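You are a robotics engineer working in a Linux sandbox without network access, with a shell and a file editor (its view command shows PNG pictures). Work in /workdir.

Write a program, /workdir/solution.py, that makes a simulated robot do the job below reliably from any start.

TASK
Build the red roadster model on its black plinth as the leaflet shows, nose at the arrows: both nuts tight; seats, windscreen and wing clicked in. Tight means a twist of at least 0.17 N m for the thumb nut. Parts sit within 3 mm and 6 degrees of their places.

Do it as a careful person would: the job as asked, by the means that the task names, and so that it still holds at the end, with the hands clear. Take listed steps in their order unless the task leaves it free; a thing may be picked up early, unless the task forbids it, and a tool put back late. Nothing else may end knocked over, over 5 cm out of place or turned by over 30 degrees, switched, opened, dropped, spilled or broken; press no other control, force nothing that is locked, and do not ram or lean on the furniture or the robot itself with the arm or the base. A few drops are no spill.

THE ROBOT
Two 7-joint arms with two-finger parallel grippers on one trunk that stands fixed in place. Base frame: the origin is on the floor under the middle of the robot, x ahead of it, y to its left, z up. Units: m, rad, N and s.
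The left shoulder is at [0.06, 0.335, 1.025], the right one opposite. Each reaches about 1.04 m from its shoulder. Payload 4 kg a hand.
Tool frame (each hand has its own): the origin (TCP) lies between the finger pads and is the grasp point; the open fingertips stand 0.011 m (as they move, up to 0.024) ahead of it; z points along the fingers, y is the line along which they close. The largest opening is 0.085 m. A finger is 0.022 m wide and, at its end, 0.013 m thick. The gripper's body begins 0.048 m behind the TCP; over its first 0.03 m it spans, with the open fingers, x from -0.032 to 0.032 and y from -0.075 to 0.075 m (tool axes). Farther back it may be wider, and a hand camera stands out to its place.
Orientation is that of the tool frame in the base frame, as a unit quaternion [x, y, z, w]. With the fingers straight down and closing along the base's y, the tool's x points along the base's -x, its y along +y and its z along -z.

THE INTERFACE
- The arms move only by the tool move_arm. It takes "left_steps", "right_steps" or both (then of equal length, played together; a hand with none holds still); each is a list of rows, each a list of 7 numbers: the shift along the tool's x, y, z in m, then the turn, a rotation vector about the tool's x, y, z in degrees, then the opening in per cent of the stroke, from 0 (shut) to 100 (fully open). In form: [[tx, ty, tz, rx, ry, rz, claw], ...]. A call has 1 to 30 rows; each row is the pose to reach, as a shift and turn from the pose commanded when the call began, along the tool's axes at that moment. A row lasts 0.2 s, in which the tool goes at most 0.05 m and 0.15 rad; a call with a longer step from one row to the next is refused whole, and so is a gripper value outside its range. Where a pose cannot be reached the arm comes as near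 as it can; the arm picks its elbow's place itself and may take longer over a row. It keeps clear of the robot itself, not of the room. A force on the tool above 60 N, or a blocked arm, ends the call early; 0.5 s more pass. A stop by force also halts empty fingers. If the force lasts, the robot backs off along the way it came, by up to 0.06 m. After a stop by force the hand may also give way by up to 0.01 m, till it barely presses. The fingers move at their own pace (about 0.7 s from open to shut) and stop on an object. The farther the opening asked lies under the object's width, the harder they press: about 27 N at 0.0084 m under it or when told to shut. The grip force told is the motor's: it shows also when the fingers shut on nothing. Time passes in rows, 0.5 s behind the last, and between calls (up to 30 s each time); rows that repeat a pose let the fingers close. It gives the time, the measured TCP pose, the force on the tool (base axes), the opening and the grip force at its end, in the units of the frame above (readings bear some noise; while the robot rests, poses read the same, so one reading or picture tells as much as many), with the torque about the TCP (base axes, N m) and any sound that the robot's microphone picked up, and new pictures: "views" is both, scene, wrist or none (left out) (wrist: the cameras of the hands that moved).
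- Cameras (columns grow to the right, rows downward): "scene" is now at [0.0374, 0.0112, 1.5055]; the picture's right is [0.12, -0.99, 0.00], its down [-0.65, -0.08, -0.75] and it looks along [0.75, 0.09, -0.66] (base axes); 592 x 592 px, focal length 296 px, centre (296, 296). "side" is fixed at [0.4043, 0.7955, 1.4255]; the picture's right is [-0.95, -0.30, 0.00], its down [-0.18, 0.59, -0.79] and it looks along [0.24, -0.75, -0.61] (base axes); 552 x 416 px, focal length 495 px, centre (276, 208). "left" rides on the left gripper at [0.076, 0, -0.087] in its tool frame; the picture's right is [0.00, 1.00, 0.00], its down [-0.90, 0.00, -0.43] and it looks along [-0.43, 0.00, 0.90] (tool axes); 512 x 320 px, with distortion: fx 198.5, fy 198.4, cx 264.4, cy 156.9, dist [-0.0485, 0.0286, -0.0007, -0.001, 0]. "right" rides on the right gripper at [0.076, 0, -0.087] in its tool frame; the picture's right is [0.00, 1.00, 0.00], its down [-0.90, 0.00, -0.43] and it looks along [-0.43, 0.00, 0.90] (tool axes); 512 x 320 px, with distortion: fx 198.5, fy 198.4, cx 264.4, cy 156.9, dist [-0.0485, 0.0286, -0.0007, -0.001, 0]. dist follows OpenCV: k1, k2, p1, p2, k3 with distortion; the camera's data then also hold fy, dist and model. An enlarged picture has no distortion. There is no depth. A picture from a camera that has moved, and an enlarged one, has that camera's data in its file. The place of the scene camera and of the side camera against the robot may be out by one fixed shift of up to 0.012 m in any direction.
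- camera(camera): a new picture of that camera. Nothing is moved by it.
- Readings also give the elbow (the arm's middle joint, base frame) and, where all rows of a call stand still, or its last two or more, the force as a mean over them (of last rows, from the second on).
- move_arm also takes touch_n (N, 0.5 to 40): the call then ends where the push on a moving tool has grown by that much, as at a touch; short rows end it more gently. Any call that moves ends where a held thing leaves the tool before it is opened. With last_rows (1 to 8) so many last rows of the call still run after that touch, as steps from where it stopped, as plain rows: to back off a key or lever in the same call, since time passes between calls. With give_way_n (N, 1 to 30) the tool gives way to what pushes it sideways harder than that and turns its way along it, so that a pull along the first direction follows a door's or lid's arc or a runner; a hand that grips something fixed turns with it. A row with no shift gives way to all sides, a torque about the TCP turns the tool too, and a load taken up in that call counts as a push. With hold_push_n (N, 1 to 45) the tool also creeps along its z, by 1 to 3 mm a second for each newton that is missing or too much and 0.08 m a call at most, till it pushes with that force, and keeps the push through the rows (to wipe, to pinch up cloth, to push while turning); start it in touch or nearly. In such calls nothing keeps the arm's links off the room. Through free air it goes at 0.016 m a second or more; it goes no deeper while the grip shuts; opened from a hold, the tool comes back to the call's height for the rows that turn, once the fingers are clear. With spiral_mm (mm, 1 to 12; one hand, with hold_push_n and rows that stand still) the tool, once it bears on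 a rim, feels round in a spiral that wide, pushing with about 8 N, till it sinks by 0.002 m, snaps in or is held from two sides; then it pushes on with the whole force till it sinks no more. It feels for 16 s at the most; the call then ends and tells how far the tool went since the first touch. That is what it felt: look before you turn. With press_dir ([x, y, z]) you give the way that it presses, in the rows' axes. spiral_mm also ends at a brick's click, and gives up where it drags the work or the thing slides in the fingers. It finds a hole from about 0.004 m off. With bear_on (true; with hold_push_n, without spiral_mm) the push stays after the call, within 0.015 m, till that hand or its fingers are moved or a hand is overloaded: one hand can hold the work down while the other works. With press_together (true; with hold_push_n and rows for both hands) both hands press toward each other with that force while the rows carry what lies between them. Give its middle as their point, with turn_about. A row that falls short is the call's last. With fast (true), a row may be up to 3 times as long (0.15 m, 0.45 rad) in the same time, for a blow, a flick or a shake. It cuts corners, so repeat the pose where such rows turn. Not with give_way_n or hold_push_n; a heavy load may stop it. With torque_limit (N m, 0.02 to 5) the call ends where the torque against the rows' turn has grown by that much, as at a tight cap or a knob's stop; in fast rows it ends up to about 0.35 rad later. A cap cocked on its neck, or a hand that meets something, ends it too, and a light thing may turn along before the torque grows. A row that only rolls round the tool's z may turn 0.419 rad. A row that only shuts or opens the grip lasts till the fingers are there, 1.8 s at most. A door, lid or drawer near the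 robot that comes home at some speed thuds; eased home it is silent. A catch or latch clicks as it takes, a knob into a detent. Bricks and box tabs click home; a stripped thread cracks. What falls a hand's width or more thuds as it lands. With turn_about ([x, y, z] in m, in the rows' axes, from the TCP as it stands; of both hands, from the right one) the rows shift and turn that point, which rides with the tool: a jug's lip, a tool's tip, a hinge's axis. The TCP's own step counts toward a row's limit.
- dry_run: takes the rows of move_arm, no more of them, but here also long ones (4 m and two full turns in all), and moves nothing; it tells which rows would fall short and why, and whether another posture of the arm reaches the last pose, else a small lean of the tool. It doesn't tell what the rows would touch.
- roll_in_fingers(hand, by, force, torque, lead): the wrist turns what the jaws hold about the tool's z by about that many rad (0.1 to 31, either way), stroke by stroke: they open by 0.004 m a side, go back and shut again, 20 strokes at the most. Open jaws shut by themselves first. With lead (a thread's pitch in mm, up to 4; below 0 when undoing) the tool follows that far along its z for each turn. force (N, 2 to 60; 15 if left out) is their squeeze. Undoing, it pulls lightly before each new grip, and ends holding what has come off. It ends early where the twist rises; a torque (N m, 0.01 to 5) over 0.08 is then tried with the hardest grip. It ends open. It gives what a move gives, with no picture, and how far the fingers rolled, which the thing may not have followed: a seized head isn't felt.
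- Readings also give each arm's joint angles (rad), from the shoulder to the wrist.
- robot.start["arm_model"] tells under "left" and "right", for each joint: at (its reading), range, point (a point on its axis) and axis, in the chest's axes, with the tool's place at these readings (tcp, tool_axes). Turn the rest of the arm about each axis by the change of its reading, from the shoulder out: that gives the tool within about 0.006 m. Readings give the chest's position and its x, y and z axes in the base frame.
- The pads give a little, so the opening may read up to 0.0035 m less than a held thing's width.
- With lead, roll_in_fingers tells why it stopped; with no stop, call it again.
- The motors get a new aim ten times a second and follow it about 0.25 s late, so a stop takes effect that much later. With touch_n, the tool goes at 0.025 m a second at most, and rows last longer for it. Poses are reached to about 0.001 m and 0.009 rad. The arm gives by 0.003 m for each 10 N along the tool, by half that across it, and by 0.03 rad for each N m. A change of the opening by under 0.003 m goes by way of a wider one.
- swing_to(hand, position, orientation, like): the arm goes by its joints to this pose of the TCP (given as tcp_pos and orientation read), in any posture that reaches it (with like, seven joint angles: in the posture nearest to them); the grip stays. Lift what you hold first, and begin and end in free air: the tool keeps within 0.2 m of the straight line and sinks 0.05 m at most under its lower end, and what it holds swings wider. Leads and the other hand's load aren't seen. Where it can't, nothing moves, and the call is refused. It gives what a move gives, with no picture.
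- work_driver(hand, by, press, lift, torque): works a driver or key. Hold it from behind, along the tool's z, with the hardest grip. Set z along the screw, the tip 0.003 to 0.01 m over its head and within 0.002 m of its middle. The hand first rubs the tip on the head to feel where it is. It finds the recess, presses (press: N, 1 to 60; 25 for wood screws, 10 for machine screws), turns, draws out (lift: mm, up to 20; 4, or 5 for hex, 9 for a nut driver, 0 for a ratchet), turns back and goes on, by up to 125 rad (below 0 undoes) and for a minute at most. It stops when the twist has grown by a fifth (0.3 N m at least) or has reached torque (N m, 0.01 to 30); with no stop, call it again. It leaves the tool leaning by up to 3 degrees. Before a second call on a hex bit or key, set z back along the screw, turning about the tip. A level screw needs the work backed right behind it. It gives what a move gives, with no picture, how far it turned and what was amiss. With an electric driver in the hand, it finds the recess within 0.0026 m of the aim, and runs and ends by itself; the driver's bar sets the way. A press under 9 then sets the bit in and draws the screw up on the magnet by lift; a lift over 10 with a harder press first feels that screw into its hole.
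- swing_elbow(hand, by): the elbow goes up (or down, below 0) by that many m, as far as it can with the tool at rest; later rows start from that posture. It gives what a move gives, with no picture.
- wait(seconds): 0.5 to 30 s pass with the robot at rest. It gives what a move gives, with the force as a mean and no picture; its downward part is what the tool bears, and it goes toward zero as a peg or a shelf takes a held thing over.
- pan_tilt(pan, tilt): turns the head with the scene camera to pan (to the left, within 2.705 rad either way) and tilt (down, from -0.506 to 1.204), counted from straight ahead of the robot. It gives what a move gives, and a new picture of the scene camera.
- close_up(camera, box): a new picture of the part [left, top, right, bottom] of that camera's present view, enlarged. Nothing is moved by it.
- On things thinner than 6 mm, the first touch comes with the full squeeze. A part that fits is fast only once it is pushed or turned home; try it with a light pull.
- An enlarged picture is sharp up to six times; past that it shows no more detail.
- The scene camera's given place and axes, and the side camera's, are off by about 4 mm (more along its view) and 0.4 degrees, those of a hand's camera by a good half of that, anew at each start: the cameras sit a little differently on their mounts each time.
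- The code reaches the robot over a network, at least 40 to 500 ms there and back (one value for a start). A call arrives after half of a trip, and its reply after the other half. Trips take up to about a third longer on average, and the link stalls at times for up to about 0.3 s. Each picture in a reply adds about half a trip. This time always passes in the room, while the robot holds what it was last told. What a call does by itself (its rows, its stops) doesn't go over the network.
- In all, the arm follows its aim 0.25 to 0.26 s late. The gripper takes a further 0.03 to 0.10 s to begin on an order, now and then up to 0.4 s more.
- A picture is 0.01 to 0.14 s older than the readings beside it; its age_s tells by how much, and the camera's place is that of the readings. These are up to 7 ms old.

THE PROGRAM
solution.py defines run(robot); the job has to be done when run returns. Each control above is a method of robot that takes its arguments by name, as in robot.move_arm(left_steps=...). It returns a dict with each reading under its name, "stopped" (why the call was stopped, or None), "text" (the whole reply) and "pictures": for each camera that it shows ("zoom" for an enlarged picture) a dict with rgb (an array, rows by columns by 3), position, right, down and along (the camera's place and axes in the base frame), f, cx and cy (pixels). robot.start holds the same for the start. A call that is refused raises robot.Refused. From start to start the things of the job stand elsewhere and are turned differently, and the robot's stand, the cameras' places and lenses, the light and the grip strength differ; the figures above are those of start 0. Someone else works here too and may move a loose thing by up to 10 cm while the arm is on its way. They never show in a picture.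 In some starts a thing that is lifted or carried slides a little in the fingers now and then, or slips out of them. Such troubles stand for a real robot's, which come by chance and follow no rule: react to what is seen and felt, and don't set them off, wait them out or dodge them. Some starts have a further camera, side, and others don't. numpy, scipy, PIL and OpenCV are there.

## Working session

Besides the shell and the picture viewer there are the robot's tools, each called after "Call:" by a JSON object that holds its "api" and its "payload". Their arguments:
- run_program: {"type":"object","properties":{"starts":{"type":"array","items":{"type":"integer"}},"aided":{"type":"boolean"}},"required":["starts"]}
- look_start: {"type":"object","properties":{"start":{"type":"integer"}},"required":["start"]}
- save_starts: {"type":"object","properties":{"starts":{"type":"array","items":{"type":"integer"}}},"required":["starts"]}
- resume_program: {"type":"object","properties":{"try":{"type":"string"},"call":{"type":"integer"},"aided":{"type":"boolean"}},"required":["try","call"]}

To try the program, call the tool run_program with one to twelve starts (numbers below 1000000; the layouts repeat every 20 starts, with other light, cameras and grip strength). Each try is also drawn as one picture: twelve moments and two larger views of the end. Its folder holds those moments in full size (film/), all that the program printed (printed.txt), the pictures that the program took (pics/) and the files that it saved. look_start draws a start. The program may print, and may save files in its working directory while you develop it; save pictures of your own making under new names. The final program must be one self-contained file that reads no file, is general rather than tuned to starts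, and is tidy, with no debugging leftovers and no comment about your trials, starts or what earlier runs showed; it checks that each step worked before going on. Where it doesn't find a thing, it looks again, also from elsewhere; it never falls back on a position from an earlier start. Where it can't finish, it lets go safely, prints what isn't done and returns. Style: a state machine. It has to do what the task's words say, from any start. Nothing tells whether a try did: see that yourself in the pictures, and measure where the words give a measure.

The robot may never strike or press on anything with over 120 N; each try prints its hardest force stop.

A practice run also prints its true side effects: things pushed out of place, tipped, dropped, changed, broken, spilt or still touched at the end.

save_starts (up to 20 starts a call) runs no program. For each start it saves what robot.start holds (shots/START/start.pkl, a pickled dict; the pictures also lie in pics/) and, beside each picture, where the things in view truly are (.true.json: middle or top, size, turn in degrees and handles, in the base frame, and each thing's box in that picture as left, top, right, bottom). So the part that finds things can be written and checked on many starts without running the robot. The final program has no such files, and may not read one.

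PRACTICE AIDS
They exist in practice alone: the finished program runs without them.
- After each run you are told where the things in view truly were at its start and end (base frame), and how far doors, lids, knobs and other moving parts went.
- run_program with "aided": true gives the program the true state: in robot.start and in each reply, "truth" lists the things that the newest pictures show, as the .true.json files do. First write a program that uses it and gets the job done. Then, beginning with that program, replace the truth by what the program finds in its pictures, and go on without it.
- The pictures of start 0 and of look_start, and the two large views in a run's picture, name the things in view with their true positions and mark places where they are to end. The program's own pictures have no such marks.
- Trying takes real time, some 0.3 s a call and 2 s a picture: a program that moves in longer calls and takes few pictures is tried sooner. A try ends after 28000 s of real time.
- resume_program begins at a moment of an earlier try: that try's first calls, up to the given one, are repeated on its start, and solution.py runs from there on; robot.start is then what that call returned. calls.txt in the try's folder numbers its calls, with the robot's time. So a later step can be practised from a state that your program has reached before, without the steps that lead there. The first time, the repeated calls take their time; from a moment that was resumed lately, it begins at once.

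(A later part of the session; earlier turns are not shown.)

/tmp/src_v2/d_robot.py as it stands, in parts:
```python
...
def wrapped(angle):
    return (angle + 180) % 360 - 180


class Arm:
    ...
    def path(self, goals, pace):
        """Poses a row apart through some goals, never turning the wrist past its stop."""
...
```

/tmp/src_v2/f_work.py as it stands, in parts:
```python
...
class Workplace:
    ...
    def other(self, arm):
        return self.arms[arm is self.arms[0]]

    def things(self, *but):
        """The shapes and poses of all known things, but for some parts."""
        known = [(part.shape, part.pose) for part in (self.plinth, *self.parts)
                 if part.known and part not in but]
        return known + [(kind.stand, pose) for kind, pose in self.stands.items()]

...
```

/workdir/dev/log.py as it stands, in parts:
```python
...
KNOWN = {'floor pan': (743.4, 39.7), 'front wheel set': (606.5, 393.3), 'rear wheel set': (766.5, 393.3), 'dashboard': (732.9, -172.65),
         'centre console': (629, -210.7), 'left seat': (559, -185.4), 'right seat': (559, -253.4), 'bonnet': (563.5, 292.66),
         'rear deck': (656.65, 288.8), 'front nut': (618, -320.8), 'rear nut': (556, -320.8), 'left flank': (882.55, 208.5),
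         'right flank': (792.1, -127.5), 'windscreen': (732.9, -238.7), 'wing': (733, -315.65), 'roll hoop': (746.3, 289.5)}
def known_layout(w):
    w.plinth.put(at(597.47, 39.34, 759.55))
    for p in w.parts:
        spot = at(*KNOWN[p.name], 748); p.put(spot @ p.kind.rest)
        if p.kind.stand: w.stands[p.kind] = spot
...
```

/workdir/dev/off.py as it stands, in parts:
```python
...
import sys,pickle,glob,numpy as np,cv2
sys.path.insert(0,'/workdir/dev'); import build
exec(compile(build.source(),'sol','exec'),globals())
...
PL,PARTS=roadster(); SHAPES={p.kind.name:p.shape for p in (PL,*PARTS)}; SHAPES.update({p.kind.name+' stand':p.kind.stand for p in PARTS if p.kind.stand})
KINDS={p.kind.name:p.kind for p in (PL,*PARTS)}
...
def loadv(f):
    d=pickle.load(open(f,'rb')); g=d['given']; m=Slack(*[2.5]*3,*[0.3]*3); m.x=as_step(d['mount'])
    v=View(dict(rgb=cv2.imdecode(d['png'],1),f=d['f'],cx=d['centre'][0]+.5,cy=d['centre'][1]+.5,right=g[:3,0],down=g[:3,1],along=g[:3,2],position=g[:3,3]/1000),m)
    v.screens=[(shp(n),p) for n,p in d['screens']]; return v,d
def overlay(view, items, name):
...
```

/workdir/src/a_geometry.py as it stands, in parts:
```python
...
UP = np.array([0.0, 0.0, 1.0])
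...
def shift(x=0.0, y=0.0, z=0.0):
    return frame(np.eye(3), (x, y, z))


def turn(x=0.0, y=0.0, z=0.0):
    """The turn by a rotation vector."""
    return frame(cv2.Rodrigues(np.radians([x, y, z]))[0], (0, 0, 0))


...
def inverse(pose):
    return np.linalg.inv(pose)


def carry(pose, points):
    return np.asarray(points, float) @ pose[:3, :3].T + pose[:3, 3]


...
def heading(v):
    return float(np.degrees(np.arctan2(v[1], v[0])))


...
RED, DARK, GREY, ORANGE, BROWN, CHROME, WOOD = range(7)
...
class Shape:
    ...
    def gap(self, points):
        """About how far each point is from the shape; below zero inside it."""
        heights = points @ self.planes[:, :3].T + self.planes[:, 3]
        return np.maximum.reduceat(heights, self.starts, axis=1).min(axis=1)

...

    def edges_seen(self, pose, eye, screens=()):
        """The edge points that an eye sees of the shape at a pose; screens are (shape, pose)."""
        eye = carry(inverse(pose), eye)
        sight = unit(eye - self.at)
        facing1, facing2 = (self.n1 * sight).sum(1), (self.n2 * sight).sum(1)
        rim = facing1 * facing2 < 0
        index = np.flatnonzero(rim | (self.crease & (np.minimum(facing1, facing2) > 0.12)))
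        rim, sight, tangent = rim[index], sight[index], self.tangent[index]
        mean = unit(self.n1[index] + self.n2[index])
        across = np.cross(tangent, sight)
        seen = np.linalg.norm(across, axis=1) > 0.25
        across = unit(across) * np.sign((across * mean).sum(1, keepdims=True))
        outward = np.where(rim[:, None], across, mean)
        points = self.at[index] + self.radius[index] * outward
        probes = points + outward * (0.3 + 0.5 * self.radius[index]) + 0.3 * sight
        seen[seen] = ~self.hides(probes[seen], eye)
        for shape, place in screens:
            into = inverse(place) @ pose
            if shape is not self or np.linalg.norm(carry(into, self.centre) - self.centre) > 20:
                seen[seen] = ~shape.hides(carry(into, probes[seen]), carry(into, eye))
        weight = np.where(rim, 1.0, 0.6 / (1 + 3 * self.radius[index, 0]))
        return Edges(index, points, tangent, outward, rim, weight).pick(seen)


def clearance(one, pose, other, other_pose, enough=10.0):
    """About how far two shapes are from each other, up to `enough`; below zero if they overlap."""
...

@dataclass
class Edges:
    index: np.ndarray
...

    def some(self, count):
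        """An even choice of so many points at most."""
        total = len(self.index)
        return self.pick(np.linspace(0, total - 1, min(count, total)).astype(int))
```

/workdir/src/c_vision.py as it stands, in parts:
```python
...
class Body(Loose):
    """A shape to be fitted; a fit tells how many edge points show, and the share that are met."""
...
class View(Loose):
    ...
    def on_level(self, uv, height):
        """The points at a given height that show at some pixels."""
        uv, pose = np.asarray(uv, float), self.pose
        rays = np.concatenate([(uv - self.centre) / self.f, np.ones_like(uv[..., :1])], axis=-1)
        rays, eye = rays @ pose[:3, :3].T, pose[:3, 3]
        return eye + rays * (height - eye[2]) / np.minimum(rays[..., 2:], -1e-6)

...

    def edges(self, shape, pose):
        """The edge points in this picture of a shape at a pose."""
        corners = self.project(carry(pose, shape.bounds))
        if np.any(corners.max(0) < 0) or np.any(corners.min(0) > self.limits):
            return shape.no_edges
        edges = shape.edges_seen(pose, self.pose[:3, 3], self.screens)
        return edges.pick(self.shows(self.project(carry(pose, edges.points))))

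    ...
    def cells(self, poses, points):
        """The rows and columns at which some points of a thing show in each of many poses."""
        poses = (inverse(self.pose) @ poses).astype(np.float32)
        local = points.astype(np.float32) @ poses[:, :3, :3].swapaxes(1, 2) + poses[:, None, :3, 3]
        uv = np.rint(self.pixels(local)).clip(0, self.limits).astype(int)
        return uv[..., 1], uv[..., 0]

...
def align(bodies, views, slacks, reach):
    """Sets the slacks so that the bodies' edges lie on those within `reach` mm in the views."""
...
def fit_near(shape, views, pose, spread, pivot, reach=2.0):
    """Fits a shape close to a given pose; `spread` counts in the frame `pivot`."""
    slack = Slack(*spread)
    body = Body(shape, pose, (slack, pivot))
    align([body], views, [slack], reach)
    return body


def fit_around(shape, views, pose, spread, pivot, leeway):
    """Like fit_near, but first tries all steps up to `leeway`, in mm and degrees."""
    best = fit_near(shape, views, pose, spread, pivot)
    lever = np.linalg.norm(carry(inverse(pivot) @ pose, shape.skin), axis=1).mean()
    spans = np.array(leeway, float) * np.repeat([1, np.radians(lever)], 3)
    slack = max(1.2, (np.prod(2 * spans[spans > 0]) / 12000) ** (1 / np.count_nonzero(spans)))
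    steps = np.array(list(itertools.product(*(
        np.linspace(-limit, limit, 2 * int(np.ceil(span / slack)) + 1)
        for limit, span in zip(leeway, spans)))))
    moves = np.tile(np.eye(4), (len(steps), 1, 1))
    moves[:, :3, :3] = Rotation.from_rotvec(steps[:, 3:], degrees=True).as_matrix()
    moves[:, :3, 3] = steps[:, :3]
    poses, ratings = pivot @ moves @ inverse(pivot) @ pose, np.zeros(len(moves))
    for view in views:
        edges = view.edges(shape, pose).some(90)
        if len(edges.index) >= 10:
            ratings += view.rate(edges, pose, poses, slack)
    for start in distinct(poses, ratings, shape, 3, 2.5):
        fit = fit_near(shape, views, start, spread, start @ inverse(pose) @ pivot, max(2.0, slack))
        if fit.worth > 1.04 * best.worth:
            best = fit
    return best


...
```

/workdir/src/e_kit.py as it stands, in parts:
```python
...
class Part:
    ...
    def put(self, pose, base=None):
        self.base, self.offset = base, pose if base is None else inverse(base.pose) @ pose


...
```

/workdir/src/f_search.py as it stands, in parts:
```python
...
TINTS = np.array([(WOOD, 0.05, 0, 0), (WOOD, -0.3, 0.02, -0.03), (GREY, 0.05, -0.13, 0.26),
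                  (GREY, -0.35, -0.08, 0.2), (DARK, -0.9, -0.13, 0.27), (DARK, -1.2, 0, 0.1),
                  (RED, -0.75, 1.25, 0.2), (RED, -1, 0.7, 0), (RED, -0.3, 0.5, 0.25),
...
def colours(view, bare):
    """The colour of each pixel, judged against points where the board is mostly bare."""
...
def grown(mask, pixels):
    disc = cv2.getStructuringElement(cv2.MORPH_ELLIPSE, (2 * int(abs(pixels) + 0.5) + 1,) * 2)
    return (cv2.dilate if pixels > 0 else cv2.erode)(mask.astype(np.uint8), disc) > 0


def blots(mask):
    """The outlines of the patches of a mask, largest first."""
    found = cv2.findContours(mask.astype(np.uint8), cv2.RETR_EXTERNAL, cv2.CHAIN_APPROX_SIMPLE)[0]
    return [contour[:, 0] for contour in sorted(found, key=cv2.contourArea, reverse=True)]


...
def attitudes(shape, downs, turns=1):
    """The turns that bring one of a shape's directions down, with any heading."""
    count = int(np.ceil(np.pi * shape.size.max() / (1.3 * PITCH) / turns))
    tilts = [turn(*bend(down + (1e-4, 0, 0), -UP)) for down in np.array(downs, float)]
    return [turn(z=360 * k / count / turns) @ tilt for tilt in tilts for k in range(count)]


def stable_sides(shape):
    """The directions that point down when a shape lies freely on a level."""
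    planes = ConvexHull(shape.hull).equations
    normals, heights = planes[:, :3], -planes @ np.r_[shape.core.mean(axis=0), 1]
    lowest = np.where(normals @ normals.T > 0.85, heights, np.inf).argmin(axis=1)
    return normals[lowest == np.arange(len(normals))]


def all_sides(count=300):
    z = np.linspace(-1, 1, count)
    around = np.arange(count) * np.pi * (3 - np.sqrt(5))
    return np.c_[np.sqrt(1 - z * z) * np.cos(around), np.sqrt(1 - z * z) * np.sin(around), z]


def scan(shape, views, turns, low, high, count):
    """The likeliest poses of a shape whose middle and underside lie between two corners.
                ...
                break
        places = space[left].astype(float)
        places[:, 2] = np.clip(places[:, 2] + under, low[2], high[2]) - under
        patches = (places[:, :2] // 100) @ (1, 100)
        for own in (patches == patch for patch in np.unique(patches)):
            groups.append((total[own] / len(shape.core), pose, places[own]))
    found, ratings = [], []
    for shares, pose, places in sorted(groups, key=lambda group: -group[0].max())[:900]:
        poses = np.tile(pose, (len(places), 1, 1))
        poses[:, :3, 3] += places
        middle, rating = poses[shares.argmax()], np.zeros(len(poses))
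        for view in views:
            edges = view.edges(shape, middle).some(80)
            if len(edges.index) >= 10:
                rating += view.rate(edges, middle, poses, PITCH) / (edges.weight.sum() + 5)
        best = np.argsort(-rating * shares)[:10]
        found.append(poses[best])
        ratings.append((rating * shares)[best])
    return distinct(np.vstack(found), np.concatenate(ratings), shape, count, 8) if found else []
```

```bash
cd /workdir; grep -h -A40 "== front nut" runs/008_start1/log.txt | cut -c1-270 | head -32; grep -h -B2 -A2 "left the tool" runs/00*/log.txt | cut -c1-250 | head -12; grep -h -B1 "meet the other\|pop" runs/*/log.txt | cut -c1-300 | head; grep -h -A22 "== left seat" runs/008_start1/log.txt | cut -c1-220 | tail -14
```

```text
   width 15 14.7 F [ 0.3  0.  -0.5]
    #83 136s move_arm l {'touch_n': 20} [660.8 392.9 824.8] F [0.2, -0.4, -1.1] M [0.01, -0.02, -0.03] open 0.0147 26.7 [] {"left joints allow a turn about the tool's z of": [5.061, -2.094]}
    #84 138s move_arm l {} [655.7 380.4 894.2] F [0.2, 0.4, -1.2] M [0.02, -0.01, -0.02] open 0.0001 19.4 ['stopped in row 7 (left hand): the held thing left the tool; the commanded pose is now the measured one'] {"left joints allow a turn about the 
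   carried 0.1 F [ 0.2  0.4 -1.2]
   witness [598.63 160.86 930.28] (array([29.07, -1.04,  0.  ]), 3.852863007880639) -75.0
--
   miss [ -0.11  -1.29 -16.22  -0.13   0.13  -0.03]
   width 2 0.7 F [0.  0.9 0. ]
    #414 978s move_arm r {'touch_n': 20} [ 733.3 -275.5  822.5] F [-0.9, -0.1, 0.6] M [-0.02, 0.01, 0.03] open 0.0 17.6 ['stopped in row 8 (right hand): the held thing left the tool; the commanded pose is now the measured one'] {"right joints allow a
   carried 0.0 F [-0.5 -0.8  0.3]
   witness [538.31 258.76 956.7 ] (array([-14.08,  -9.13,   0.  ]), 8.961652372056578) 90.00141664179556
    #99 156s move_arm l {} [609.9 279.8 860.9] F [-0.7, -0.5, 0.7] M [0.03, 0.01, -0.03] open 0.0001 19.5 [] {"left joints allow a turn about the tool's z of": [4.014, -3.316]}
    #100 159s move_arm l {} [595.9 246.4 847.9] F [22.7, 22.7, -2.6] M [-2.81, 2.94, 0.81] open 0.0001 19.6 ['left hand out of reach, approached as far as the arm can: row 16 (row 16: the arm would meet the other arm; short by 0.006 m and 0.07 rad)'] {'left hand out of reach, approached as far as th
    #101 160s move_arm l {} [595.8 245.9 847. ] F [22.2, 23.4, -3.0] M [-2.89, 2.93, 0.85] open 0.0001 19.2 ['left hand out of reach, approached as far as the arm can: row 2 (row 2: the arm would meet the other arm; short by 0.007 m and 0.07 rad)'] {'left hand out of reach, approached as far as the 
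   before [167.03 -17.53  47.41  -3.19   5.82  69.9 ]
    #102 162s move_arm l {'touch_n': 5} [595.8 245.9 847.1] F [23.6, 24.3, -1.9] M [-2.89, 2.9, 0.81] open 0.0001 19.9 ['left hand out of reach, approached as far as the arm can: row 3 (row 3: the arm would meet the other arm; short by 0.003 m and 0.0 rad)'] {'left hand out of reach, approached as f
--
    #215 401s move_arm r {} [621.8  12.3 818. ] F [0.0, -0.2, 0.1] M [0.01, -0.01, 0.0] open 0.0347 0.1 [] {"right joints allow a turn about the tool's z of": [4.363, -2.443]}
    #216 403s move_arm r {'touch_n': 8} [619.9  11.4 835.6] F [-0.1, 0.2, 1.3] M [0.01, 0.0, 0.03] open 0.0347 0.0 ['heard: pop'] {"right joints allow a turn about the tool's z of": [4.363, -2.443], 'heard': 'pop'}
--
    #219 410s move_arm r {} [622.6  11.9 818.2] F [-0.5, -0.7, 0.0] M [-0.05, -0.01, 0.02] open 0.0349 0.0 [] {"right joints allow a turn about the tool's z of": [4.363, -2.443]}
   witness miss [-0.39  0.5  -0.55  0.25  0.14  0.05]
  f028_left_seat #186 score 0.84 n 441 moved [ 1.11  0.78  2.4  -0.36 -2.97 -0.14] [(320, 512), (618, 514)]
  f029_left_seat #186 score 0.86 n 439 moved [0.16 0.36 0.15 0.03 0.08 0.04] [(320, 512), (618, 514)]
    car moved [-0.02  0.66  0.2  -0.01  0.03  0.09] views [array([-0.38,  0.07,  0.05]), array([ 0.24, -0.09, -0.3 ])] host 0.79/792 part vs target [-0.69 -1.48 15.53 -0.32  2.96  0.51]
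    #187 338s move_arm r {} [572.5  10.1 828.9] F [0.5, -0.4, -0.2] M [0.0, -0.02, 0.0] open 0.0287 31.3 [] {"right joints allow a turn about the tool's z of": [4.538, -2.618]}
   before [-0.06  0.71  8.08  0.19  0.04  0.11]
    #188 340s move_arm r {'touch_n': 5} [573.2   9.6 821.1] F [-0.6, -1.1, 0.5] M [-0.04, -0.06, -0.02] open 0.0287 31.0 ['heard: snap', 'stopped in row 11 (right hand): TOUCH'] {"right joints allow a turn about the tool
   gap [-0.52  0.03  0.28  0.19  0.04  0.11]
    #189 342s move_arm r {'hold_push_n': 8, 'press_dir': [-0.05, 0.01, 1.0]} [573.2   9.9 820.9] F [-2.1, -1.9, 7.5] M [-0.05, -0.06, -0.02] open 0.0287 30.4 [] {"right joints allow a turn about the tool's z of": [4.538,
   gap [-0.15 -0.2   0.1  -0.06 -0.04  0.02]
    #190 345s move_arm r {'hold_push_n': 16, 'press_dir': [-0.05, 0.0, 1.0]} [573.2  10.  820.9] F [-4.0, -4.1, 14.5] M [-0.09, -0.03, 0.0] open 0.0287 30.8 [] {"right joints allow a turn about the tool's z of": [4.538, 
   gap [ 0.02 -0.25  0.12 -0.14 -0.12  0.1 ]
    #191 347s move_arm r {'hold_push_n': 28, 'press_dir': [-0.05, 0.0, 1.0]} [573.3  10.1 820.8] F [-8.3, -7.2, 28.0] M [-0.22, 0.08, -0.04] open 0.0287 30.6 [] {"right joints allow a turn about the tool's z of": [4.538,
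   gap [ 0.13 -0.5   0.02 -0.3  -0.12  0.09]
```

```bash
cd /workdir; grep -l "pop" runs/*/log.txt; for f in $(grep -l "heard: pop" runs/*/log.txt); do grep -h -B14 -A6 "heard: pop" $f | sed 's/{"[a-z]* joints allow.*//' | cut -c1-230; done | head -46; f=$(grep -l "twist at the wrist" runs/*/log.txt | head -1); echo $f; grep -A30 "== front nut" $f | sed 's/{"[a-z]* joints allow.*//' | cut -c1-250 | tail -20
```

```text
runs/008_start1/log.txt
runs/008_start3/log.txt
    car moved [ 0.32 -0.16  0.07 -0.01  0.   -0.17] views [array([-0.48,  0.32,  0.18]), array([ 0.25, -0.37, -0.28])] host 0.81/393 part vs target [ 0.87  0.22 19.89  0.17 -0.32  0.51]
    #209 388s move_arm r {} [621.1  12.7 827.1] F [-0.4, 1.0, -0.1] M [-0.01, 0.01, 0.04] open 0.0292 30.5 [] 
   before [0.59 0.25 8.8  0.17 0.16 0.02]
    #210 392s move_arm r {'touch_n': 5} [621.3  12.  818.5] F [0.2, -0.1, -0.2] M [-0.01, 0.06, -0.02] open 0.0292 30.7 ['heard: snap', 'stopped in row 14 (right hand): TOUCH'] 
   gap [ 0.05  0.06  0.22  0.17 -0.    0.02]
    #211 394s move_arm r {'hold_push_n': 8, 'press_dir': [0.01, -0.0, 1.0]} [621.5  12.  818.4] F [-1.4, -1.1, 7.2] M [-0.02, 0.21, -0.01] open 0.0292 30.8 [] 
   gap [ 0.12 -0.07  0.14  0.25 -0.08  0.02]
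    #212 396s move_arm r {'hold_push_n': 16, 'press_dir': [0.0, -0.0, 1.0]} [621.7  12.1 818.4] F [-2.5, -3.3, 15.7] M [-0.07, 0.4, 0.0] open 0.0292 30.4 [] 
   gap [ 0.29 -0.2   0.15  0.33 -0.16  0.02]
    #213 398s move_arm r {'hold_push_n': 28, 'press_dir': [0.0, -0.0, 1.0]} [622.1  12.2 817.8] F [-6.4, -5.0, 26.9] M [-0.22, 0.55, 0.1] open 0.0292 30.7 [] 
   gap [ 0.33 -0.81 -0.46  0.09 -0.08  0.02]
    #214 400s move_arm r {} [621.9  12.3 817.9] F [-2.1, -1.7, 14.9] M [-0.11, 0.24, 0.08] open 0.0292 30.3 [] 
   gap [ 0.49 -0.81 -0.34 -0.16 -0.16  0.02]
    #215 401s move_arm r {} [621.8  12.3 818. ] F [0.0, -0.2, 0.1] M [0.01, -0.01, 0.0] open 0.0347 0.1 [] 
    #216 403s move_arm r {'touch_n': 8} [619.9  11.4 835.6] F [-0.1, 0.2, 1.3] M [0.01, 0.0, 0.03] open 0.0347 0.0 ['heard: pop'] 
  f035_right_seat #219 score 0.88 n 490 moved [-0.24 -0.55  0.19  0.32  0.22  0.41] [(320, 512), (320, 512)]
  f036_right_seat #219 score 0.87 n 489 moved [ 0.26  0.34  0.19 -0.02 -0.14 -0.08] [(320, 512), (320, 512)]
    car moved [-0.03 -0.35  0.07 -0.02  0.01  0.15] views [array([-0.35,  0.28,  0.13]), array([ 0.3 , -0.27, -0.23])] host 0.78/533 part vs target [-0.01  0.11  0.35  0.44  0.02 -0.06]
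== bonnet #219 594s real
   grasp left cost 0.30 lean [ 0. -0.  0.] (array([-0.22, -0.23,  0.  ]), -90.02493530213285) tip [-10.   0.   4.]
  f037_bonnet #224 score 0.16 n 362 moved [ 4.26 -7.37  0.22  0.27 -0.15 -0.74] [(626, 520)]
    car moved [-0.14  0.05 -0.09 -0.    0.    0.  ] views [array([-0.35, -0.1 ,  0.06]), array([0.51, 0.12, 0.06])] host 0.83/387 part vs target [-0.3   0.28 19.32  0.72 -0.22 -0.27]
    #213 398s move_arm r {} [622.2  11.2 826.4] F [0.0, 0.2, -0.6] M [-0.01, 0.01, -0.01] open 0.029 27.8 [] 
   before [-0.33  0.14  8.25  0.31  0.18 -0.2 ]
    #214 401s move_arm r {'touch_n': 5} [622.3  11.8 818.3] F [-0.7, 1.4, -1.6] M [0.06, 0.05, 0.02] open 0.029 27.8 ['heard: snap', 'stopped in row 12 (right hand): TOUCH'] 
   gap [ 0.27  0.03  0.15  0.31  0.18 -0.2 ]
    #215 403s move_arm r {'hold_push_n': 8, 'press_dir': [0.0, -0.01, 1.0]} [622.5  11.8 818.2] F [-3.0, -0.5, 8.2] M [-0.05, 0.24, 0.01] open 0.029 27.3 [] 
   gap [ 0.41 -0.17  0.08  0.32  0.02 -0.2 ]
    #216 405s move_arm r {'hold_push_n': 16, 'press_dir': [-0.0, -0.01, 1.0]} [622.7  11.9 818.2] F [-5.3, -2.7, 15.7] M [-0.07, 0.35, 0.02] open 0.029 27.8 [] 
   gap [ 0.44 -0.3   0.07  0.4   0.1  -0.2 ]
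    #217 408s move_arm r {'hold_push_n': 28, 'press_dir': [-0.0, -0.0, 1.0]} [622.8  12.  818. ] F [-9.0, -6.0, 27.4] M [-0.19, 0.47, 0.02] open 0.029 27.4 [] 
   gap [ 0.54 -0.57 -0.14  0.23  0.1  -0.36]
    #218 409s move_arm r {} [622.7  12.  818. ] F [-4.3, -1.0, 16.5] M [-0.14, 0.27, -0.25] open 0.029 27.7 [] 
   gap [ 0.61 -0.52 -0.12  0.15  0.02 -0.28]
    #219 410s move_arm r {} [622.6  11.9 818.2] F [-0.5, -0.7, 0.0] M [-0.05, -0.01, 0.02] open 0.0349 0.0 [] 
    #220 412s move_arm r {'touch_n': 8} [620.1  10.4 836.1] F [0.7, 0.8, 0.2] M [-0.02, -0.01, 0.01] open 0.0349 0.0 ['heard: pop'] 
  f037_right_seat #223 score 0.85 n 489 moved [-1.01  0.37 -0.01 -0.01 -0.47 -0.57] [(320, 512), (320, 512)]
  f038_right_seat #223 score 0.85 n 490 moved [ 0.25  0.38  0.61 -0.05  0.43  0.  ] [(320, 512), (320, 512)]
    car moved [-0.17  0.09  0.06 -0.01  0.01  0.07] views [array([-0.4 , -0.02, -0.21]), array([0.44, 0.05, 0.12])] host 0.82/507 part vs target [ 0.04 -0.01  0.5   0.12 -0.07 -0.46]
== bonnet #223 614s real
   grasp left cost 0.30 lean [ 0. -0.  0.] (array([-0.07, -0.13,  0.  ]), -90.09710259867846) tip [-10.   0.   4.]
  f039_bonnet #228 score 0.89 n 376 moved [-0.13  0.88 -0.25  0.09  0.05  0.09] [(622, 515)]
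runs/008_start2/log.txt
  f049_front_nut #295 score 0.74 n 259 moved [ 0.64 -0.52  0.73 -0.45  0.    0.  ] [(320, 512), (320, 512)]
    car moved [ 0.58 -0.97  0.26  0.01  0.01  0.08] views [array([-0.36,  0.2 , -0.6 ]), array([ 0.32, -0.43,  0.24])] host 0.83/180 part vs target [ 0.13  0.45 23.46 -0.65 -0.03 -0.15]
    #296 561s move_arm r {} [597.4 107.6 858.7] F [0.3, -0.1, -0.8] M [-0.01, -0.03, -0.03] open 0.0241 21.7 [] 
   before [ 0.23  0.85 12.16 -0.17 -0.02  0.33]
    #297 563s move_arm r {'touch_n': 5} [598.1 106.9 852.9] F [0.3, -0.1, -0.3] M [0.01, 0.01, 0.03] open 0.0241 21.9 ['stopped in row 8 (right hand): TOUCH'] 
   gap [-0.52  0.13  6.36 -0.2   0.09  0.33]
    #298 565s move_arm r {'touch_n': 5} [598.1 106.9 852.9] F [0.5, 0.6, 0.3] M [-0.04, -0.01, 0.01] open 0.0241 21.1 ['stopped in row 6 (right hand): TOUCH'] 
   gap [-0.52  0.12  6.36 -0.2   0.09 -0.14]
  f050_front_nut #300 score 0.72 n 253 moved [-0.78  0.03  0.8  -0.12 -0.31  0.02] [(320, 512), (320, 512)]
  f051_front_nut #300 score 0.79 n 256 moved [ 0.67 -0.65  0.68 -0.72  0.03  0.01] [(320, 512), (320, 512)]
    car moved [-0.45  0.34  0.18  0.01  0.01 -0.01] views [array([-0.13,  0.32, -0.54]), array([ 0.24, -0.39,  0.29])] host 0.90/137 part vs target [ 0.14 -0.15  6.07 -0.71  0.38 -0.15]
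    #301 599s roll_in_fingers r {'by': 6.3, 'force': 15, 'torque': 0.21, 'lead': 1.0} [598.  106.9 851.6] F [0.1, -0.4, 0.3] M [0.0, -0.01, 0.0] open 0.0377 0.2 ['fingers rolled: 6.301', 'strokes: 4'] {'fingers rolled': 6.301, 'strokes': 4}
   gap [ 0.22  0.23  4.77 -0.07  0.2  -0.98]
  f052_front_nut #303 score 0.74 n 303 moved [-0.46  0.26 -0.21 -0.68  0.79  0.  ] [(320, 512), (320, 512)]
    #304 633s roll_in_fingers r {'by': 6.3, 'force': 15, 'torque': 0.21, 'lead': 1.0} [597.7 106.9 850.2] F [-0.4, 0.2, 0.9] M [-0.03, 0.0, 0.02] open 0.0377 0.0 ['fingers rolled: 6.301', 'strokes: 4'] {'fingers rolled': 6.301, 'strokes': 4}
   gap [ 0.31  0.53  3.37 -0.01 -0.01 -2.26]
  f053_front_nut #306 score 0.73 n 302 moved [-0.4   0.28  0.28 -0.57  0.69 -0.  ] [(320, 512), (320, 512)]
    #307 696s roll_in_fingers r {'by': 25, 'force': 15, 'torque': 0.21, 'lead': 1.0} [597.2 107.4 847.7] F [-0.3, 0.5, 0.3] M [0.02, 0.01, -0.01] open 0.0377 0.1 ['fingers rolled: 15.184', 'strokes: 6'] {'fingers rolled': 15.184, 'strokes': 6}
   gap [  -1.48    1.7     0.88   -0.03    3.   -152.35]
    #308 758s roll_in_fingers r {'by': 25, 'force': 15, 'torque': 0.21, 'lead': 1.0} [597.3 107.4 845.8] F [-0.7, 0.4, 0.1] M [-0.02, -0.01, 0.01] open 0.0377 0.1 ['fingers rolled: 9.652', 'strokes: 6', 'stopped: the twist at the wrist rose to the to
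```

```bash
cd /workdir; python3 - <<'E'
p='/workdir/src/f_search.py'; s=open(p).read()
s+='''

def board_outline(view, plinth):
    """The corners of the board, which is the wood that shows round the plinth."""
    level = plinth.pose @ inverse(plinth.kind.rest)
    ring = carry(level, (plinth.shape.skin * (1.08, 1.2, 0))[plinth.shape.skin[:, 2] < 0])
    wood = grown(grown(colours(view, ring) == WOOD, -3), 3)
    patches = cv2.connectedComponents(wood.astype(np.uint8))[1]
    touched = np.bincount(patches[view.cells(np.eye(4)[None], ring)].ravel()) > len(ring) / 20
    rim = view.on_level(np.vstack(blots(wood & np.isin(patches, np.flatnonzero(touched)))), level[2, 3])
    corners = cv2.boxPoints(cv2.minAreaRect(rim[:, :2].astype(np.float32)))
    return np.c_[corners, np.full(4, level[2, 3])]


def find_upright(kinds, view, low, high):
    """Fits of some kinds of parts as they may stand on the board, the most telling first."""
    fits = []
    for kind in kinds:
        shape = kind.laid_out
        for pose in scan(shape, [view], attitudes(shape, [-UP], kind.turns), low, high, 6):
            fit = fit_near(shape, [view], pose, (4, 4, 0.1, 0.05, 0.05, 4), pose, 3.5)
            if fit.worth > 0.5:
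                fits.append((kind, fit))
    return sorted(fits, key=lambda found: -(found[1].score - 0.45) * found[1].count)


def find_anyhow(kind, views, low, high):
    """The best fit of a kind of part that may stand, lie on a side or lean on something."""
    shape, best = kind.shape, Body(kind.shape, np.eye(4))
    for downs in ([-UP], stable_sides(shape), all_sides()):
        for pose in scan(shape, views, attitudes(shape, downs), low, high, 10):
            for reach in (5.0, 2.0):
                fit = fit_near(shape, views, pose, (4, 4, 4, 6, 6, 6), pose @ shift(*shape.centre), reach)
                pose = fit.pose
            if (fit.worth > 1.03 * best.worth and carry(pose, shape.hull)[:, 2].min() > low[2] - 3
                    and all(clearance(shape, pose, *thing) > -3 for thing in views[0].screens)):
                best = fit
        if best.worth > 0.7:
            break
    return best
'''
open(p,'w').write(s)
E
cat > /tmp/t2.py <<'E'
import sys,time; sys.path.insert(0,'/workdir/dev')
from off import *
def at(x,y,z): return shift(x,y,z)@turn(z=90)
src=open('/workdir/dev/log.py').read(); exec(src[src.index('KNOWN ='):src.index('def known_layout')])
true=at(597.47,39.34,759.55)
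for arg in sys.argv[1:]:
    s,name=arg.split(':'); t0=time.time()
    v,d=loadv(f'/workdir/runs/014_start{s}/{name}.pkl'); m=v.joints[0][0]; m.spread=np.repeat([6,.4],3); m.x[:]=0
    PL.put(true); b=Body(PL.shape,true)
    for r in (14,6,2): align([b],[v],[m],r)
    out=board_outline(v,PL); print(arg,'outline',out[:,:2].round().ravel())
    g=np.random.default_rng(0).uniform(out.min(0),out.max(0),(600,3)); g=g[PL.shape.gap(carry(inverse(true),g))>15]
    v.colours=colours(v,g); v.screens=[(PL.shape,true)]
    pal=np.array([(255,0,0),(0,0,0),(150,150,150),(255,140,0),(120,60,20),(0,0,255),(230,220,160)],np.uint8); cv2.imwrite('/tmp/cls.png',pal[v.colours][100:900,100:1500,::-1])
    kinds=list({p.kind:0 for p in PARTS}); fits=find_upright(kinds,v,out.min(0),out.max(0)); left=list(PARTS); things=[(PL.shape,true)]; rep=[]; rej=[]
    for k,f in fits:
        w=[p for p in left if p.kind is k]
        free=all(clearance(f.shape,f.pose,*t)>-2 for t in things)
        if w and free:
            left.remove(w[0]); things.append((f.shape,f.pose)); e=min((f.pose[:2,3]-KNOWN[p.name] for p in PARTS if p.kind is k),key=np.linalg.norm)
            rep.append('%s %.2f/%d (%.1f %.1f %.1f)'%(k.name[:7],f.score,f.count,*e,heading(f.pose[:3,0])-90))
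        elif free or min(np.linalg.norm(f.pose[:2,3]-KNOWN[p.name]) for p in PARTS if p.kind is k)>8 or abs(wrapped((heading(f.pose[:3,0])-90)*k.turns))>30: rej.append('%s%s %.2f/%d@%d,%d,%d'%('*'*free,k.name[:7],f.score,f.count,*f.pose[:2,3],heading(f.pose[:3,0])))
    print('  ','; '.join(rep)); print('   missing',[p.name for p in left],'rej','; '.join(rej[:9]),'%.0fs'%(time.time()-t0))
    overlay(v,things,'/tmp/o.jpg')
E
python3 /tmp/t2.py 4:head0
```

```text
4:head0 outline [ 512.  439.  512. -359.  866. -359.  865.  439.]
   floor p 0.76/1620 (-0.3 0.1 0.0); right f 0.78/905 (0.4 0.5 0.0); left fl 0.84/656 (-0.3 0.3 0.0); rear de 0.88/498 (-0.7 -0.4 0.1); bonnet 0.86/487 (-0.6 -0.5 0.1); wheel s 0.89/436 (-0.6 -0.6 0.0); wheel s 0.89/436 (-0.6 -0.6 0.1); dashboa 0.89/404 (0.7 0.4 -0.0); wing 0.85/397 (0.5 0.7 0.1); windscr 0.84/365 (0.8 0.3 0.3); seat 0.91/221 (0.9 0.4 -0.7); seat 0.91/221 (0.8 0.3 0.1); centre  0.88/180 (0.4 0.6 -0.4); roll ho 0.76/252 (-0.1 -0.3 0.0); thumb n 0.78/130 (0.3 0.9 -89.9); thumb n 0.76/130 (0.4 0.9 -90.1)
   missing [] rej *floor p 0.76/1620@743,39,90; *floor p 0.76/1620@743,39,90; *floor p 0.76/1620@743,39,90; *floor p 0.76/1620@743,39,90; *right f 0.78/905@792,-127,90; *right f 0.78/905@792,-127,90; *right f 0.78/905@792,-127,90; *left fl 0.84/656@882,208,90; *left fl 0.84/656@882,208,90 72s
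```

View /tmp/cls.png

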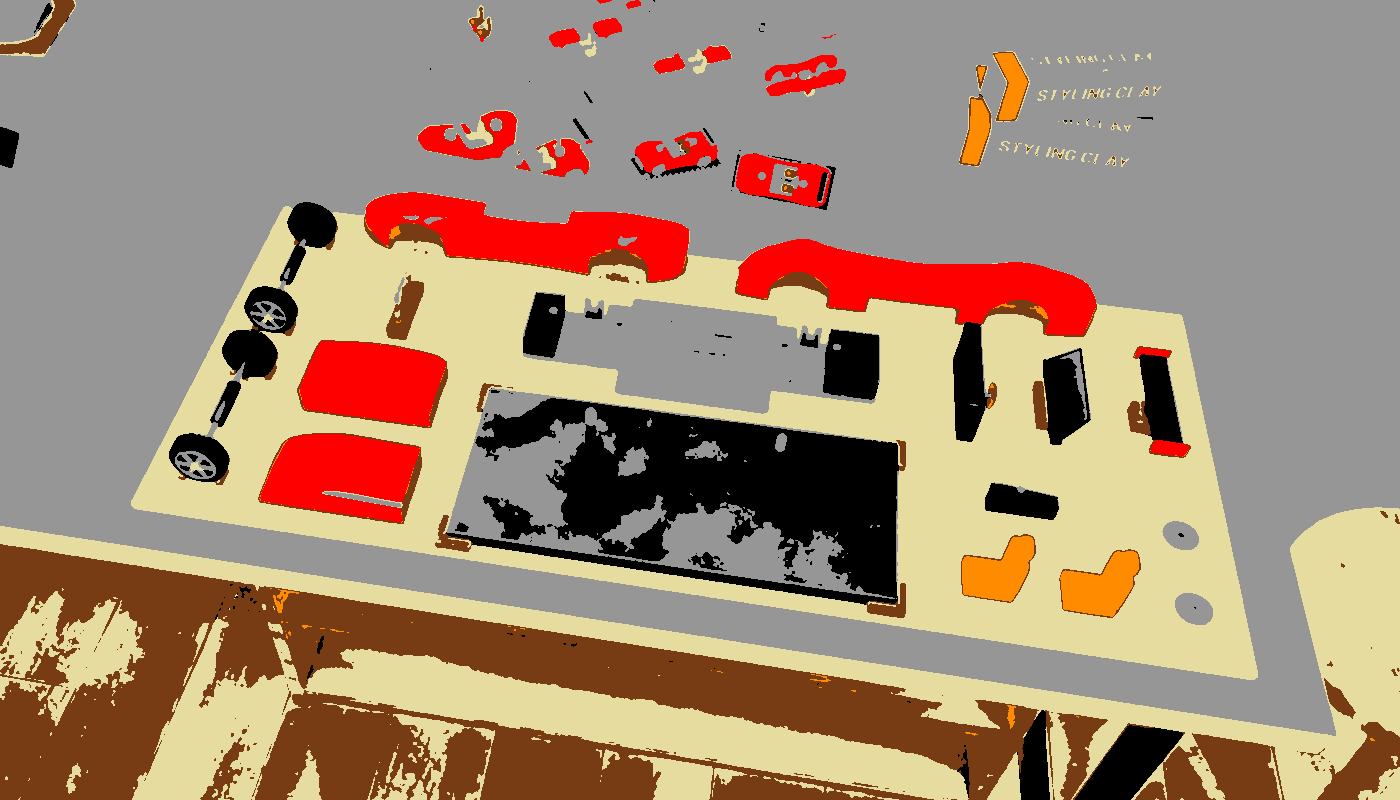

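```bash
cd /workdir; python3 - <<'E'
p='/workdir/src/f_search.py'; s=open(p).read()
s=s.replace("(GREY, -0.35, -0.08, 0.2), (DARK, -0.9, -0.13, 0.27)","(GREY, -0.25, -0.08, 0.2), (DARK, -0.75, -0.13, 0.27)")
s=s.replace("and all(clearance(shape, pose, *thing) > -3 for thing in views[0].screens)):","and not any(overlap(shape, pose, *thing) for thing in views[0].screens)):")
open(p,'w').write(s)
p='/workdir/src/a_geometry.py'; s=open(p).read()
s=s.replace('''@dataclass
class Edges:''','''def overlap(one, pose, other, other_pose):
    """Whether two shapes share more room than errors of measurement can explain."""
    gap = clearance(one, pose, other, other_pose)
    shared = gap < 1 and np.mean(other.gap(carry(inverse(other_pose) @ pose, one.core)) < 0.7)
    return gap < -3 or shared > 0.25


@dataclass
class Edges:''')
open(p,'w').write(s)
E
sed -i 's/free=all(clearance(f.shape,f.pose,\*t)>-2 for t in things)/free=not any(overlap(f.shape,f.pose,*t) for t in things)/' /tmp/t2.py
python3 -m cProfile -s tottime /tmp/t2.py 6:head0 | head -24 | cut -c1-700
```

```text
6:head0 outline [ 512.  438.  512. -360.  865. -359.  865.  438.]
   floor p 0.77/1675 (-0.5 -0.0 0.0); right f 0.78/898 (0.1 0.3 0.0); left fl 0.82/666 (-0.6 -0.1 0.0); rear de 0.88/495 (-0.6 -0.7 0.0); bonnet 0.87/484 (-0.5 -0.6 0.0); wheel s 0.91/437 (-0.5 -0.9 -0.0); wheel s 0.92/425 (-0.7 -0.8 0.0); dashboa 0.90/407 (0.7 0.3 0.0); wing 0.86/394 (0.4 0.5 0.1); windscr 0.84/366 (0.7 0.2 0.2); seat 0.91/220 (0.8 0.4 -0.6); seat 0.90/221 (0.8 0.4 -0.8); centre  0.87/180 (0.3 0.5 -0.3); roll ho 0.75/252 (-0.1 -0.7 -0.2); thumb n 0.79/130 (0.2 0.9 -90.1); thumb n 0.78/130 (0.3 0.9 -89.9)
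   missing [] rej dashboa 0.77/408@733,-172,-90; dashboa 0.68/409@733,-172,-90; rear de 0.58/545@656,289,-90; centre  0.64/158@629,-209,-102; roll ho 0.53/252@738,288,91; thumb n 0.56/130@719,403,0; thumb n 0.55/130@554,403,15 78s
         7004598 function calls (6989361 primitive calls) in 79.904 seconds

   Ordered by: internal time

   ncalls  tottime  percall  cumtime  percall filename:lineno(function)
    12400   19.578    0.002   31.882    0.003 sol:207(hides)
       13    9.428    0.725   71.369    5.490 sol:1267(scan)
    17251    9.184    0.001    9.184    0.001 {method 'reduceat' of 'numpy.ufunc' objects}
   176188    5.425    0.000    5.425    0.000 {method 'reduce' of 'numpy.ufunc' objects}
    30828    3.065    0.000    3.065    0.000 sol:620(pixels)
    59779    2.759    0.000    3.425    0.000 sol:60(carry)
     6205    2.732    0.000   39.414    0.006 sol:223(edges_seen)
     5944    1.319    0.000    4.423    0.001 sol:692(cells)
    68866    1.297    0.000    2.592    0.000 _linalg.py:557(inv)
     5943    1.274    0.000   10.445    0.002 sol:699(rate)
    77321    1.100    0.000    3.569    0.000 _linalg.py:2623(norm)
   128485    1.094    0.000    1.094    0.000 sol:278(<genexpr>)
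    50649    1.030    0.000    1.030    0.000 {method 'take' of 'numpy.ndarray' objects}
    18867    0.835    0.000    2.416    0.000 numeric.py:1556(cross)
    32835    0.779    0.000    0.779    0.000 {Rodrigues}
    13419    0.748    0.000    0.828    0.000 _methods.py:98(_clip)
```

```bash
cd /workdir; python3 - <<'E'
p='/workdir/src/a_geometry.py'; s=open(p).read()
s=s.replace('''    def edges_seen(self, pose, eye, screens=()):
        """The edge points that an eye sees of the shape at a pose; screens are (shape, pose)."""''','''    def edges_seen(self, pose, eye, screens=(), most=10000):
        """The edge points that an eye sees of the shape at a pose; screens are (shape, pose)."""''')
s=s.replace('''        rim, sight, tangent = rim[index], sight[index], self.tangent[index]
''','''        index = index[::len(index) // most + 1]
        rim, sight, tangent = rim[index], sight[index], self.tangent[index]
''')
s=s[:s.index('''
    def some(self, count):''')]
open(p,'w').write(s)
p='/workdir/src/c_vision.py'; s=open(p).read()
s=s.replace('''    def edges(self, shape, pose):
        """The edge points in this picture of a shape at a pose."""''','''    def edges(self, shape, pose, most=10000):
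        """The edge points in this picture of a shape at a pose, thinned out to so many."""''')
s=s.replace("self.pose[:3, 3], self.screens)","self.pose[:3, 3], self.screens, most)")
s=s.replace("view.edges(shape, pose).some(90)","view.edges(shape, pose, 250)")
open(p,'w').write(s)
p='/workdir/src/f_search.py'; s=open(p).read()
s=s.replace("view.edges(shape, middle).some(80)","view.edges(shape, middle, 150)")
s=s.replace('''        poses = np.tile(pose, (len(places), 1, 1))
        poses[:, :3, 3] += places
''','''        poses = np.tile(pose, (len(places), 1, 1))
        poses[:, :3, 3] += places
''')
open(p,'w').write(s)
E
(python3 /tmp/t2.py 2:head0 4:head1 5:head1 > /tmp/a.txt &  python3 /tmp/t2.py 7:head0 6:head1 7:head1 > /tmp/b.txt; wait); cat /tmp/a.txt /tmp/b.txt | sed 's/([^)]*)//g' | cut -c1-480
```

```text
2:head0 outline [ 512.  438.  512. -359.  865. -359.  864.  438.]
   floor p 0.79/1645 ; right f 0.78/898 ; left fl 0.81/666 ; rear de 0.89/498 ; bonnet 0.88/484 ; wheel s 0.92/436 ; wheel s 0.93/424 ; dashboa 0.91/407 ; wing 0.86/394 ; windscr 0.87/366 ; seat 0.91/220 ; seat 0.90/221 ; roll ho 0.78/252 ; centre  0.89/180 ; thumb n 0.79/130 ; thumb n 0.78/130 
   missing [] rej dashboa 0.79/408@733,-172,-90; dashboa 0.78/408@733,-172,-90; rear de 0.59/545@656,289,-90; centre  0.63/158@629,-209,-102; roll ho 0.55/251@738,288,89; thumb n 0.57/130@720,403,0; thumb n 0.55/130@719,400,15 48s
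4:head1 outline [ 512.  439.  512. -359.  866. -359.  865.  439.]
   floor p 0.76/1620 ; right f 0.79/905 ; left fl 0.84/656 ; rear de 0.87/498 ; bonnet 0.86/487 ; wheel s 0.89/424 ; dashboa 0.89/404 ; wing 0.85/397 ; seat 0.91/221 ; centre  0.88/180 ; thumb n 0.76/130 ; thumb n 0.74/130 
   missing ['rear wheel set', 'right seat', 'windscreen', 'roll hoop'] rej dashboa 0.89/404@730,-153,91; dashboa 0.89/404@730,-153,91; dashboa 0.77/416@730,-153,-88; dashboa 0.77/416@730,-153,-88; rear de 0.58/545@656,289,-90; centre  0.63/158@629,-209,-102 52s
5:head1 outline [ 512.  439.  513. -359.  866. -359.  865.  439.]
   floor p 0.77/1613 ; right f 0.79/905 ; left fl 0.82/664 ; rear de 0.88/498 ; wheel s 0.90/424 ; bonnet 0.85/484 ; wheel s 0.89/438 ; dashboa 0.91/403 ; windscr 0.82/365 ; seat 0.91/221 ; seat 0.89/220 ; centre  0.89/180 ; roll ho 0.73/252 ; thumb n 0.75/130 ; thumb n 0.73/130 
   missing ['wing'] rej left fl 0.82/664@862,205,88; left fl 0.82/664@862,205,88; left fl 0.82/664@862,205,88; left fl 0.82/664@862,205,88; wheel s 0.90/424@798,393,90; wheel s 0.90/424@798,393,90; dashboa 0.77/414@733,-172,-90; dashboa 0.77/414@733,-172,-90; dashboa 0.75/412@733,-172,-90 56s
7:head0 outline [ 512.  439.  512. -359.  865. -359.  865.  439.]
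   floor p 0.78/1614 ; right f 0.79/903 ; left fl 0.82/656 ; rear de 0.89/498 ; wheel s 0.92/435 ; bonnet 0.86/487 ; wheel s 0.92/423 ; dashboa 0.89/403 ; wing 0.84/397 ; windscr 0.87/365 ; seat 0.91/221 ; seat 0.91/220 ; centre  0.89/180 ; roll ho 0.76/252 ; thumb n 0.78/130 ; thumb n 0.74/130 
   missing [] rej dashboa 0.77/415@733,-172,-90; dashboa 0.77/415@733,-172,-90; dashboa 0.69/407@732,-172,-90; rear de 0.59/542@656,289,-90; rear de 0.58/545@656,289,-90; centre  0.64/157@629,-209,-102; roll ho 0.55/252@737,288,91; thumb n 0.58/132@722,402,0; thumb n 0.56/130@718,400,14 49s
6:head1 outline [ 512.  438.  512. -360.  865. -359.  865.  438.]
   floor p 0.77/1675 ; right f 0.80/907 ; left fl 0.82/666 ; rear de 0.88/495 ; bonnet 0.87/484 ; wheel s 0.91/437 ; wheel s 0.92/425 ; dashboa 0.86/320 ; seat 0.90/221 ; seat 0.90/221 ; centre  0.89/180 ; thumb n 0.79/130 ; thumb n 0.78/130 
   missing ['windscreen', 'wing', 'roll hoop'] rej right f 0.80/907@770,-178,89; right f 0.80/907@770,-178,89; right f 0.80/907@770,-178,89; right f 0.80/907@770,-178,89; dashboa 0.86/320@730,-151,86; rear de 0.58/545@656,289,-90; centre  0.63/158@629,-208,-102; centre  0.54/135@779,-158,177; thumb n 0.54/130@555,403,15 58s
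7:head1 outline [ 512.  439.  512. -359.  865. -359.  865.  439.]
   floor p 0.77/1447 ; right f 0.78/903 ; left fl 0.81/665 ; rear de 0.89/498 ; wheel s 0.91/439 ; bonnet 0.86/490 ; wheel s 0.92/423 ; wing 0.84/397 ; seat 0.91/220 ; centre  0.89/180 ; thumb n 0.78/130 ; thumb n 0.78/130 
   missing ['dashboard', 'right seat', 'windscreen', 'roll hoop'] rej floor p 0.77/1447@726,41,90; floor p 0.77/1447@726,41,90; floor p 0.77/1447@726,41,90; floor p 0.77/1447@726,41,90; bonnet 0.86/490@565,271,90; bonnet 0.86/490@565,271,90; rear de 0.58/545@656,289,-90; centre  0.64/157@629,-209,-102 59s
```

```bash
cd /workdir; cat > /tmp/t3.py <<'E'
import sys,time,os; sys.path.insert(0,'/workdir/dev')
from off import *
def at(x,y,z): return shift(x,y,z)@turn(z=90)
true=at(597.47,39.34,759.55)
out=np.array([[512,-359,748],[865,439,748.]])
NAMES={'wheel':'wheel set','dashboard':'dashboard','hoop':'roll hoop','seat':'seat','nut':'thumb nut','windscreen':'windscreen','console':'centre console','left model flank':'left flank','right model flank':'right flank','wing':'wing','pan':'floor pan','bonnet':'bonnet','deck':'rear deck'}
for arg in sys.argv[1:]:
    s,n=arg.split(':'); t0=time.time()
    L=[loadv(f) for f in (f'/workdir/runs/014_start{s}/drop{n}_{j}.pkl' for j in (0,1)) if os.path.exists(f)]
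    views=[v for v,_ in L]; t=L[0][1]['truth']; c=1000*np.array(t['centre']); kind=KINDS[next(v for k,v in NAMES.items() if k in t['name'])]
    g=np.random.default_rng(0).uniform(out[0],out[1],(3000,3)); g=g[np.min([sh.gap(carry(inverse(p),g)) for sh,p in views[0].screens],axis=0)>15]
    for v in views: v.colours=colours(v,g)
    r=np.array([60,60,0]); b=np.r_[c[:2]+(20,-15),748]
    f=find_anyhow(kind,views,b-r-(0,0,9),b+r+(0,0,60))
    print(arg,kind.name,len(views),'worth %.2f/%d'%(f.worth,f.count),'err',carry(f.pose,kind.shape.centre)-c,'tilt %.0f'%np.degrees(np.arccos(f.pose[2,2])),'true',t.get('tilt'),'low %.1f'%(carry(f.pose,kind.shape.hull)[:,2].min()-748),'%.0fs'%(time.time()-t0),flush=True)
    pickle.dump((kind.name,f.pose,[(next(k for k in SHAPES if SHAPES[k] is sh),p) for sh,p in views[0].screens if any(SHAPES[k] is sh for k in SHAPES)]),open(f'/tmp/fallen_{s}_{n}.pkl','wb'))
    for j,v in enumerate(views): overlay(v,[(kind.shape,f.pose)],f'/tmp/d_{s}_{n}_{j}.jpg')
E
export OMP_NUM_THREADS=1; (timeout 550 python3 /tmp/t3.py 4:0 4:1 4:2 4:3 4:4 4:5 5:0 5:1 5:2 5:3 5:4 > /tmp/a.txt 2>&1 & timeout 550 python3 /tmp/t3.py 6:0 6:1 6:2 6:3 6:4 7:0 7:1 7:2 7:3 7:4 7:5 > /tmp/b.txt 2>&1; wait); cat /tmp/a.txt /tmp/b.txt | cut -c1-200
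```

```text
4:0 wheel set 2 worth 0.00/0 err [-513. -744. -750.] tilt 0 true 36 low -769.9 6s
4:1 dashboard 2 worth 0.88/665 err [ 0.53 -1.17  0.33] tilt 0 true 0 low -0.2 6s
4:2 roll hoop 2 worth 0.64/511 err [ 2.43  1.21 -0.86] tilt 92 true 90 low -1.8 25s
4:3 seat 2 worth 0.86/453 err [ 0.48 -0.57  0.2 ] tilt 90 true 90 low 0.2 12s
4:4 thumb nut 2 worth 0.76/301 err [ 0.28 -0.46 -0.57] tilt 0 true 0 low -0.8 5s
4:5 windscreen 2 worth 0.75/529 err [ 0.56 -0.21 -1.39] tilt 147 true 148 low -0.8 77s
5:0 wheel set 1 worth 0.00/0 err [-799. -394. -770.] tilt 0 true 51 low -769.9 54s
5:1 centre console 2 worth 0.84/408 err [-0.18 -0.9  -0.16] tilt 1 true 0 low -0.1 5s
5:2 left flank 1 worth 0.74/435 err [ 0.73 -0.1   0.2 ] tilt 1 true 0 low -2.4 4s
5:3 seat 2 worth 0.83/316 err [-0.41 -0.67 -0.05] tilt 0 true 0 low 0.2 5s
5:4 wing 2 worth 0.85/581 err [ 0.27 -0.18  0.16] tilt 180 true 180 low -8.2 25s
6:0 dashboard 1 worth 0.89/258 err [-0.46  0.82  2.28] tilt 1 true 0 low 1.2 7s
6:1 right flank 1 worth 0.00/0 err [-817.16  134.09 -746.42] tilt 0 true 0 low -748.0 71s
6:2 roll hoop 2 worth 0.61/496 err [ 0.71  0.71 -1.07] tilt 90 true 90 low -2.3 26s
6:3 windscreen 2 worth 0.76/611 err [-0.09  0.61 -0.91] tilt 132 true 130 low -1.1 41s
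6:4 wing 2 worth 0.81/654 err [-0.72  1.24 -0.42] tilt 160 true 159 low -0.2 42s
7:0 floor pan 1 worth 0.80/1066 err [ 0.44  0.68 -0.82] tilt 0 true 0 low -0.9 9s
7:1 dashboard 1 worth 0.88/186 err [ 0.    1.21 -9.09] tilt 86 true 90 low -8.1 24s
7:2 bonnet 2 worth 0.87/664 err [-0.25  0.6   0.3 ] tilt 0 true 0 low 0.1 6s
7:3 roll hoop 2 worth 0.70/459 err [0.93 0.9  0.5 ] tilt 95 true 90 low -1.5 35s
7:4 seat 2 worth 0.77/499 err [ 0.37  0.38 -1.3 ] tilt 124 true 124 low -0.2 19s
7:5 windscreen 2 worth 0.75/612 err [ 0.22  0.36 -0.47] tilt 130 true 130 low -0.4 23s
```

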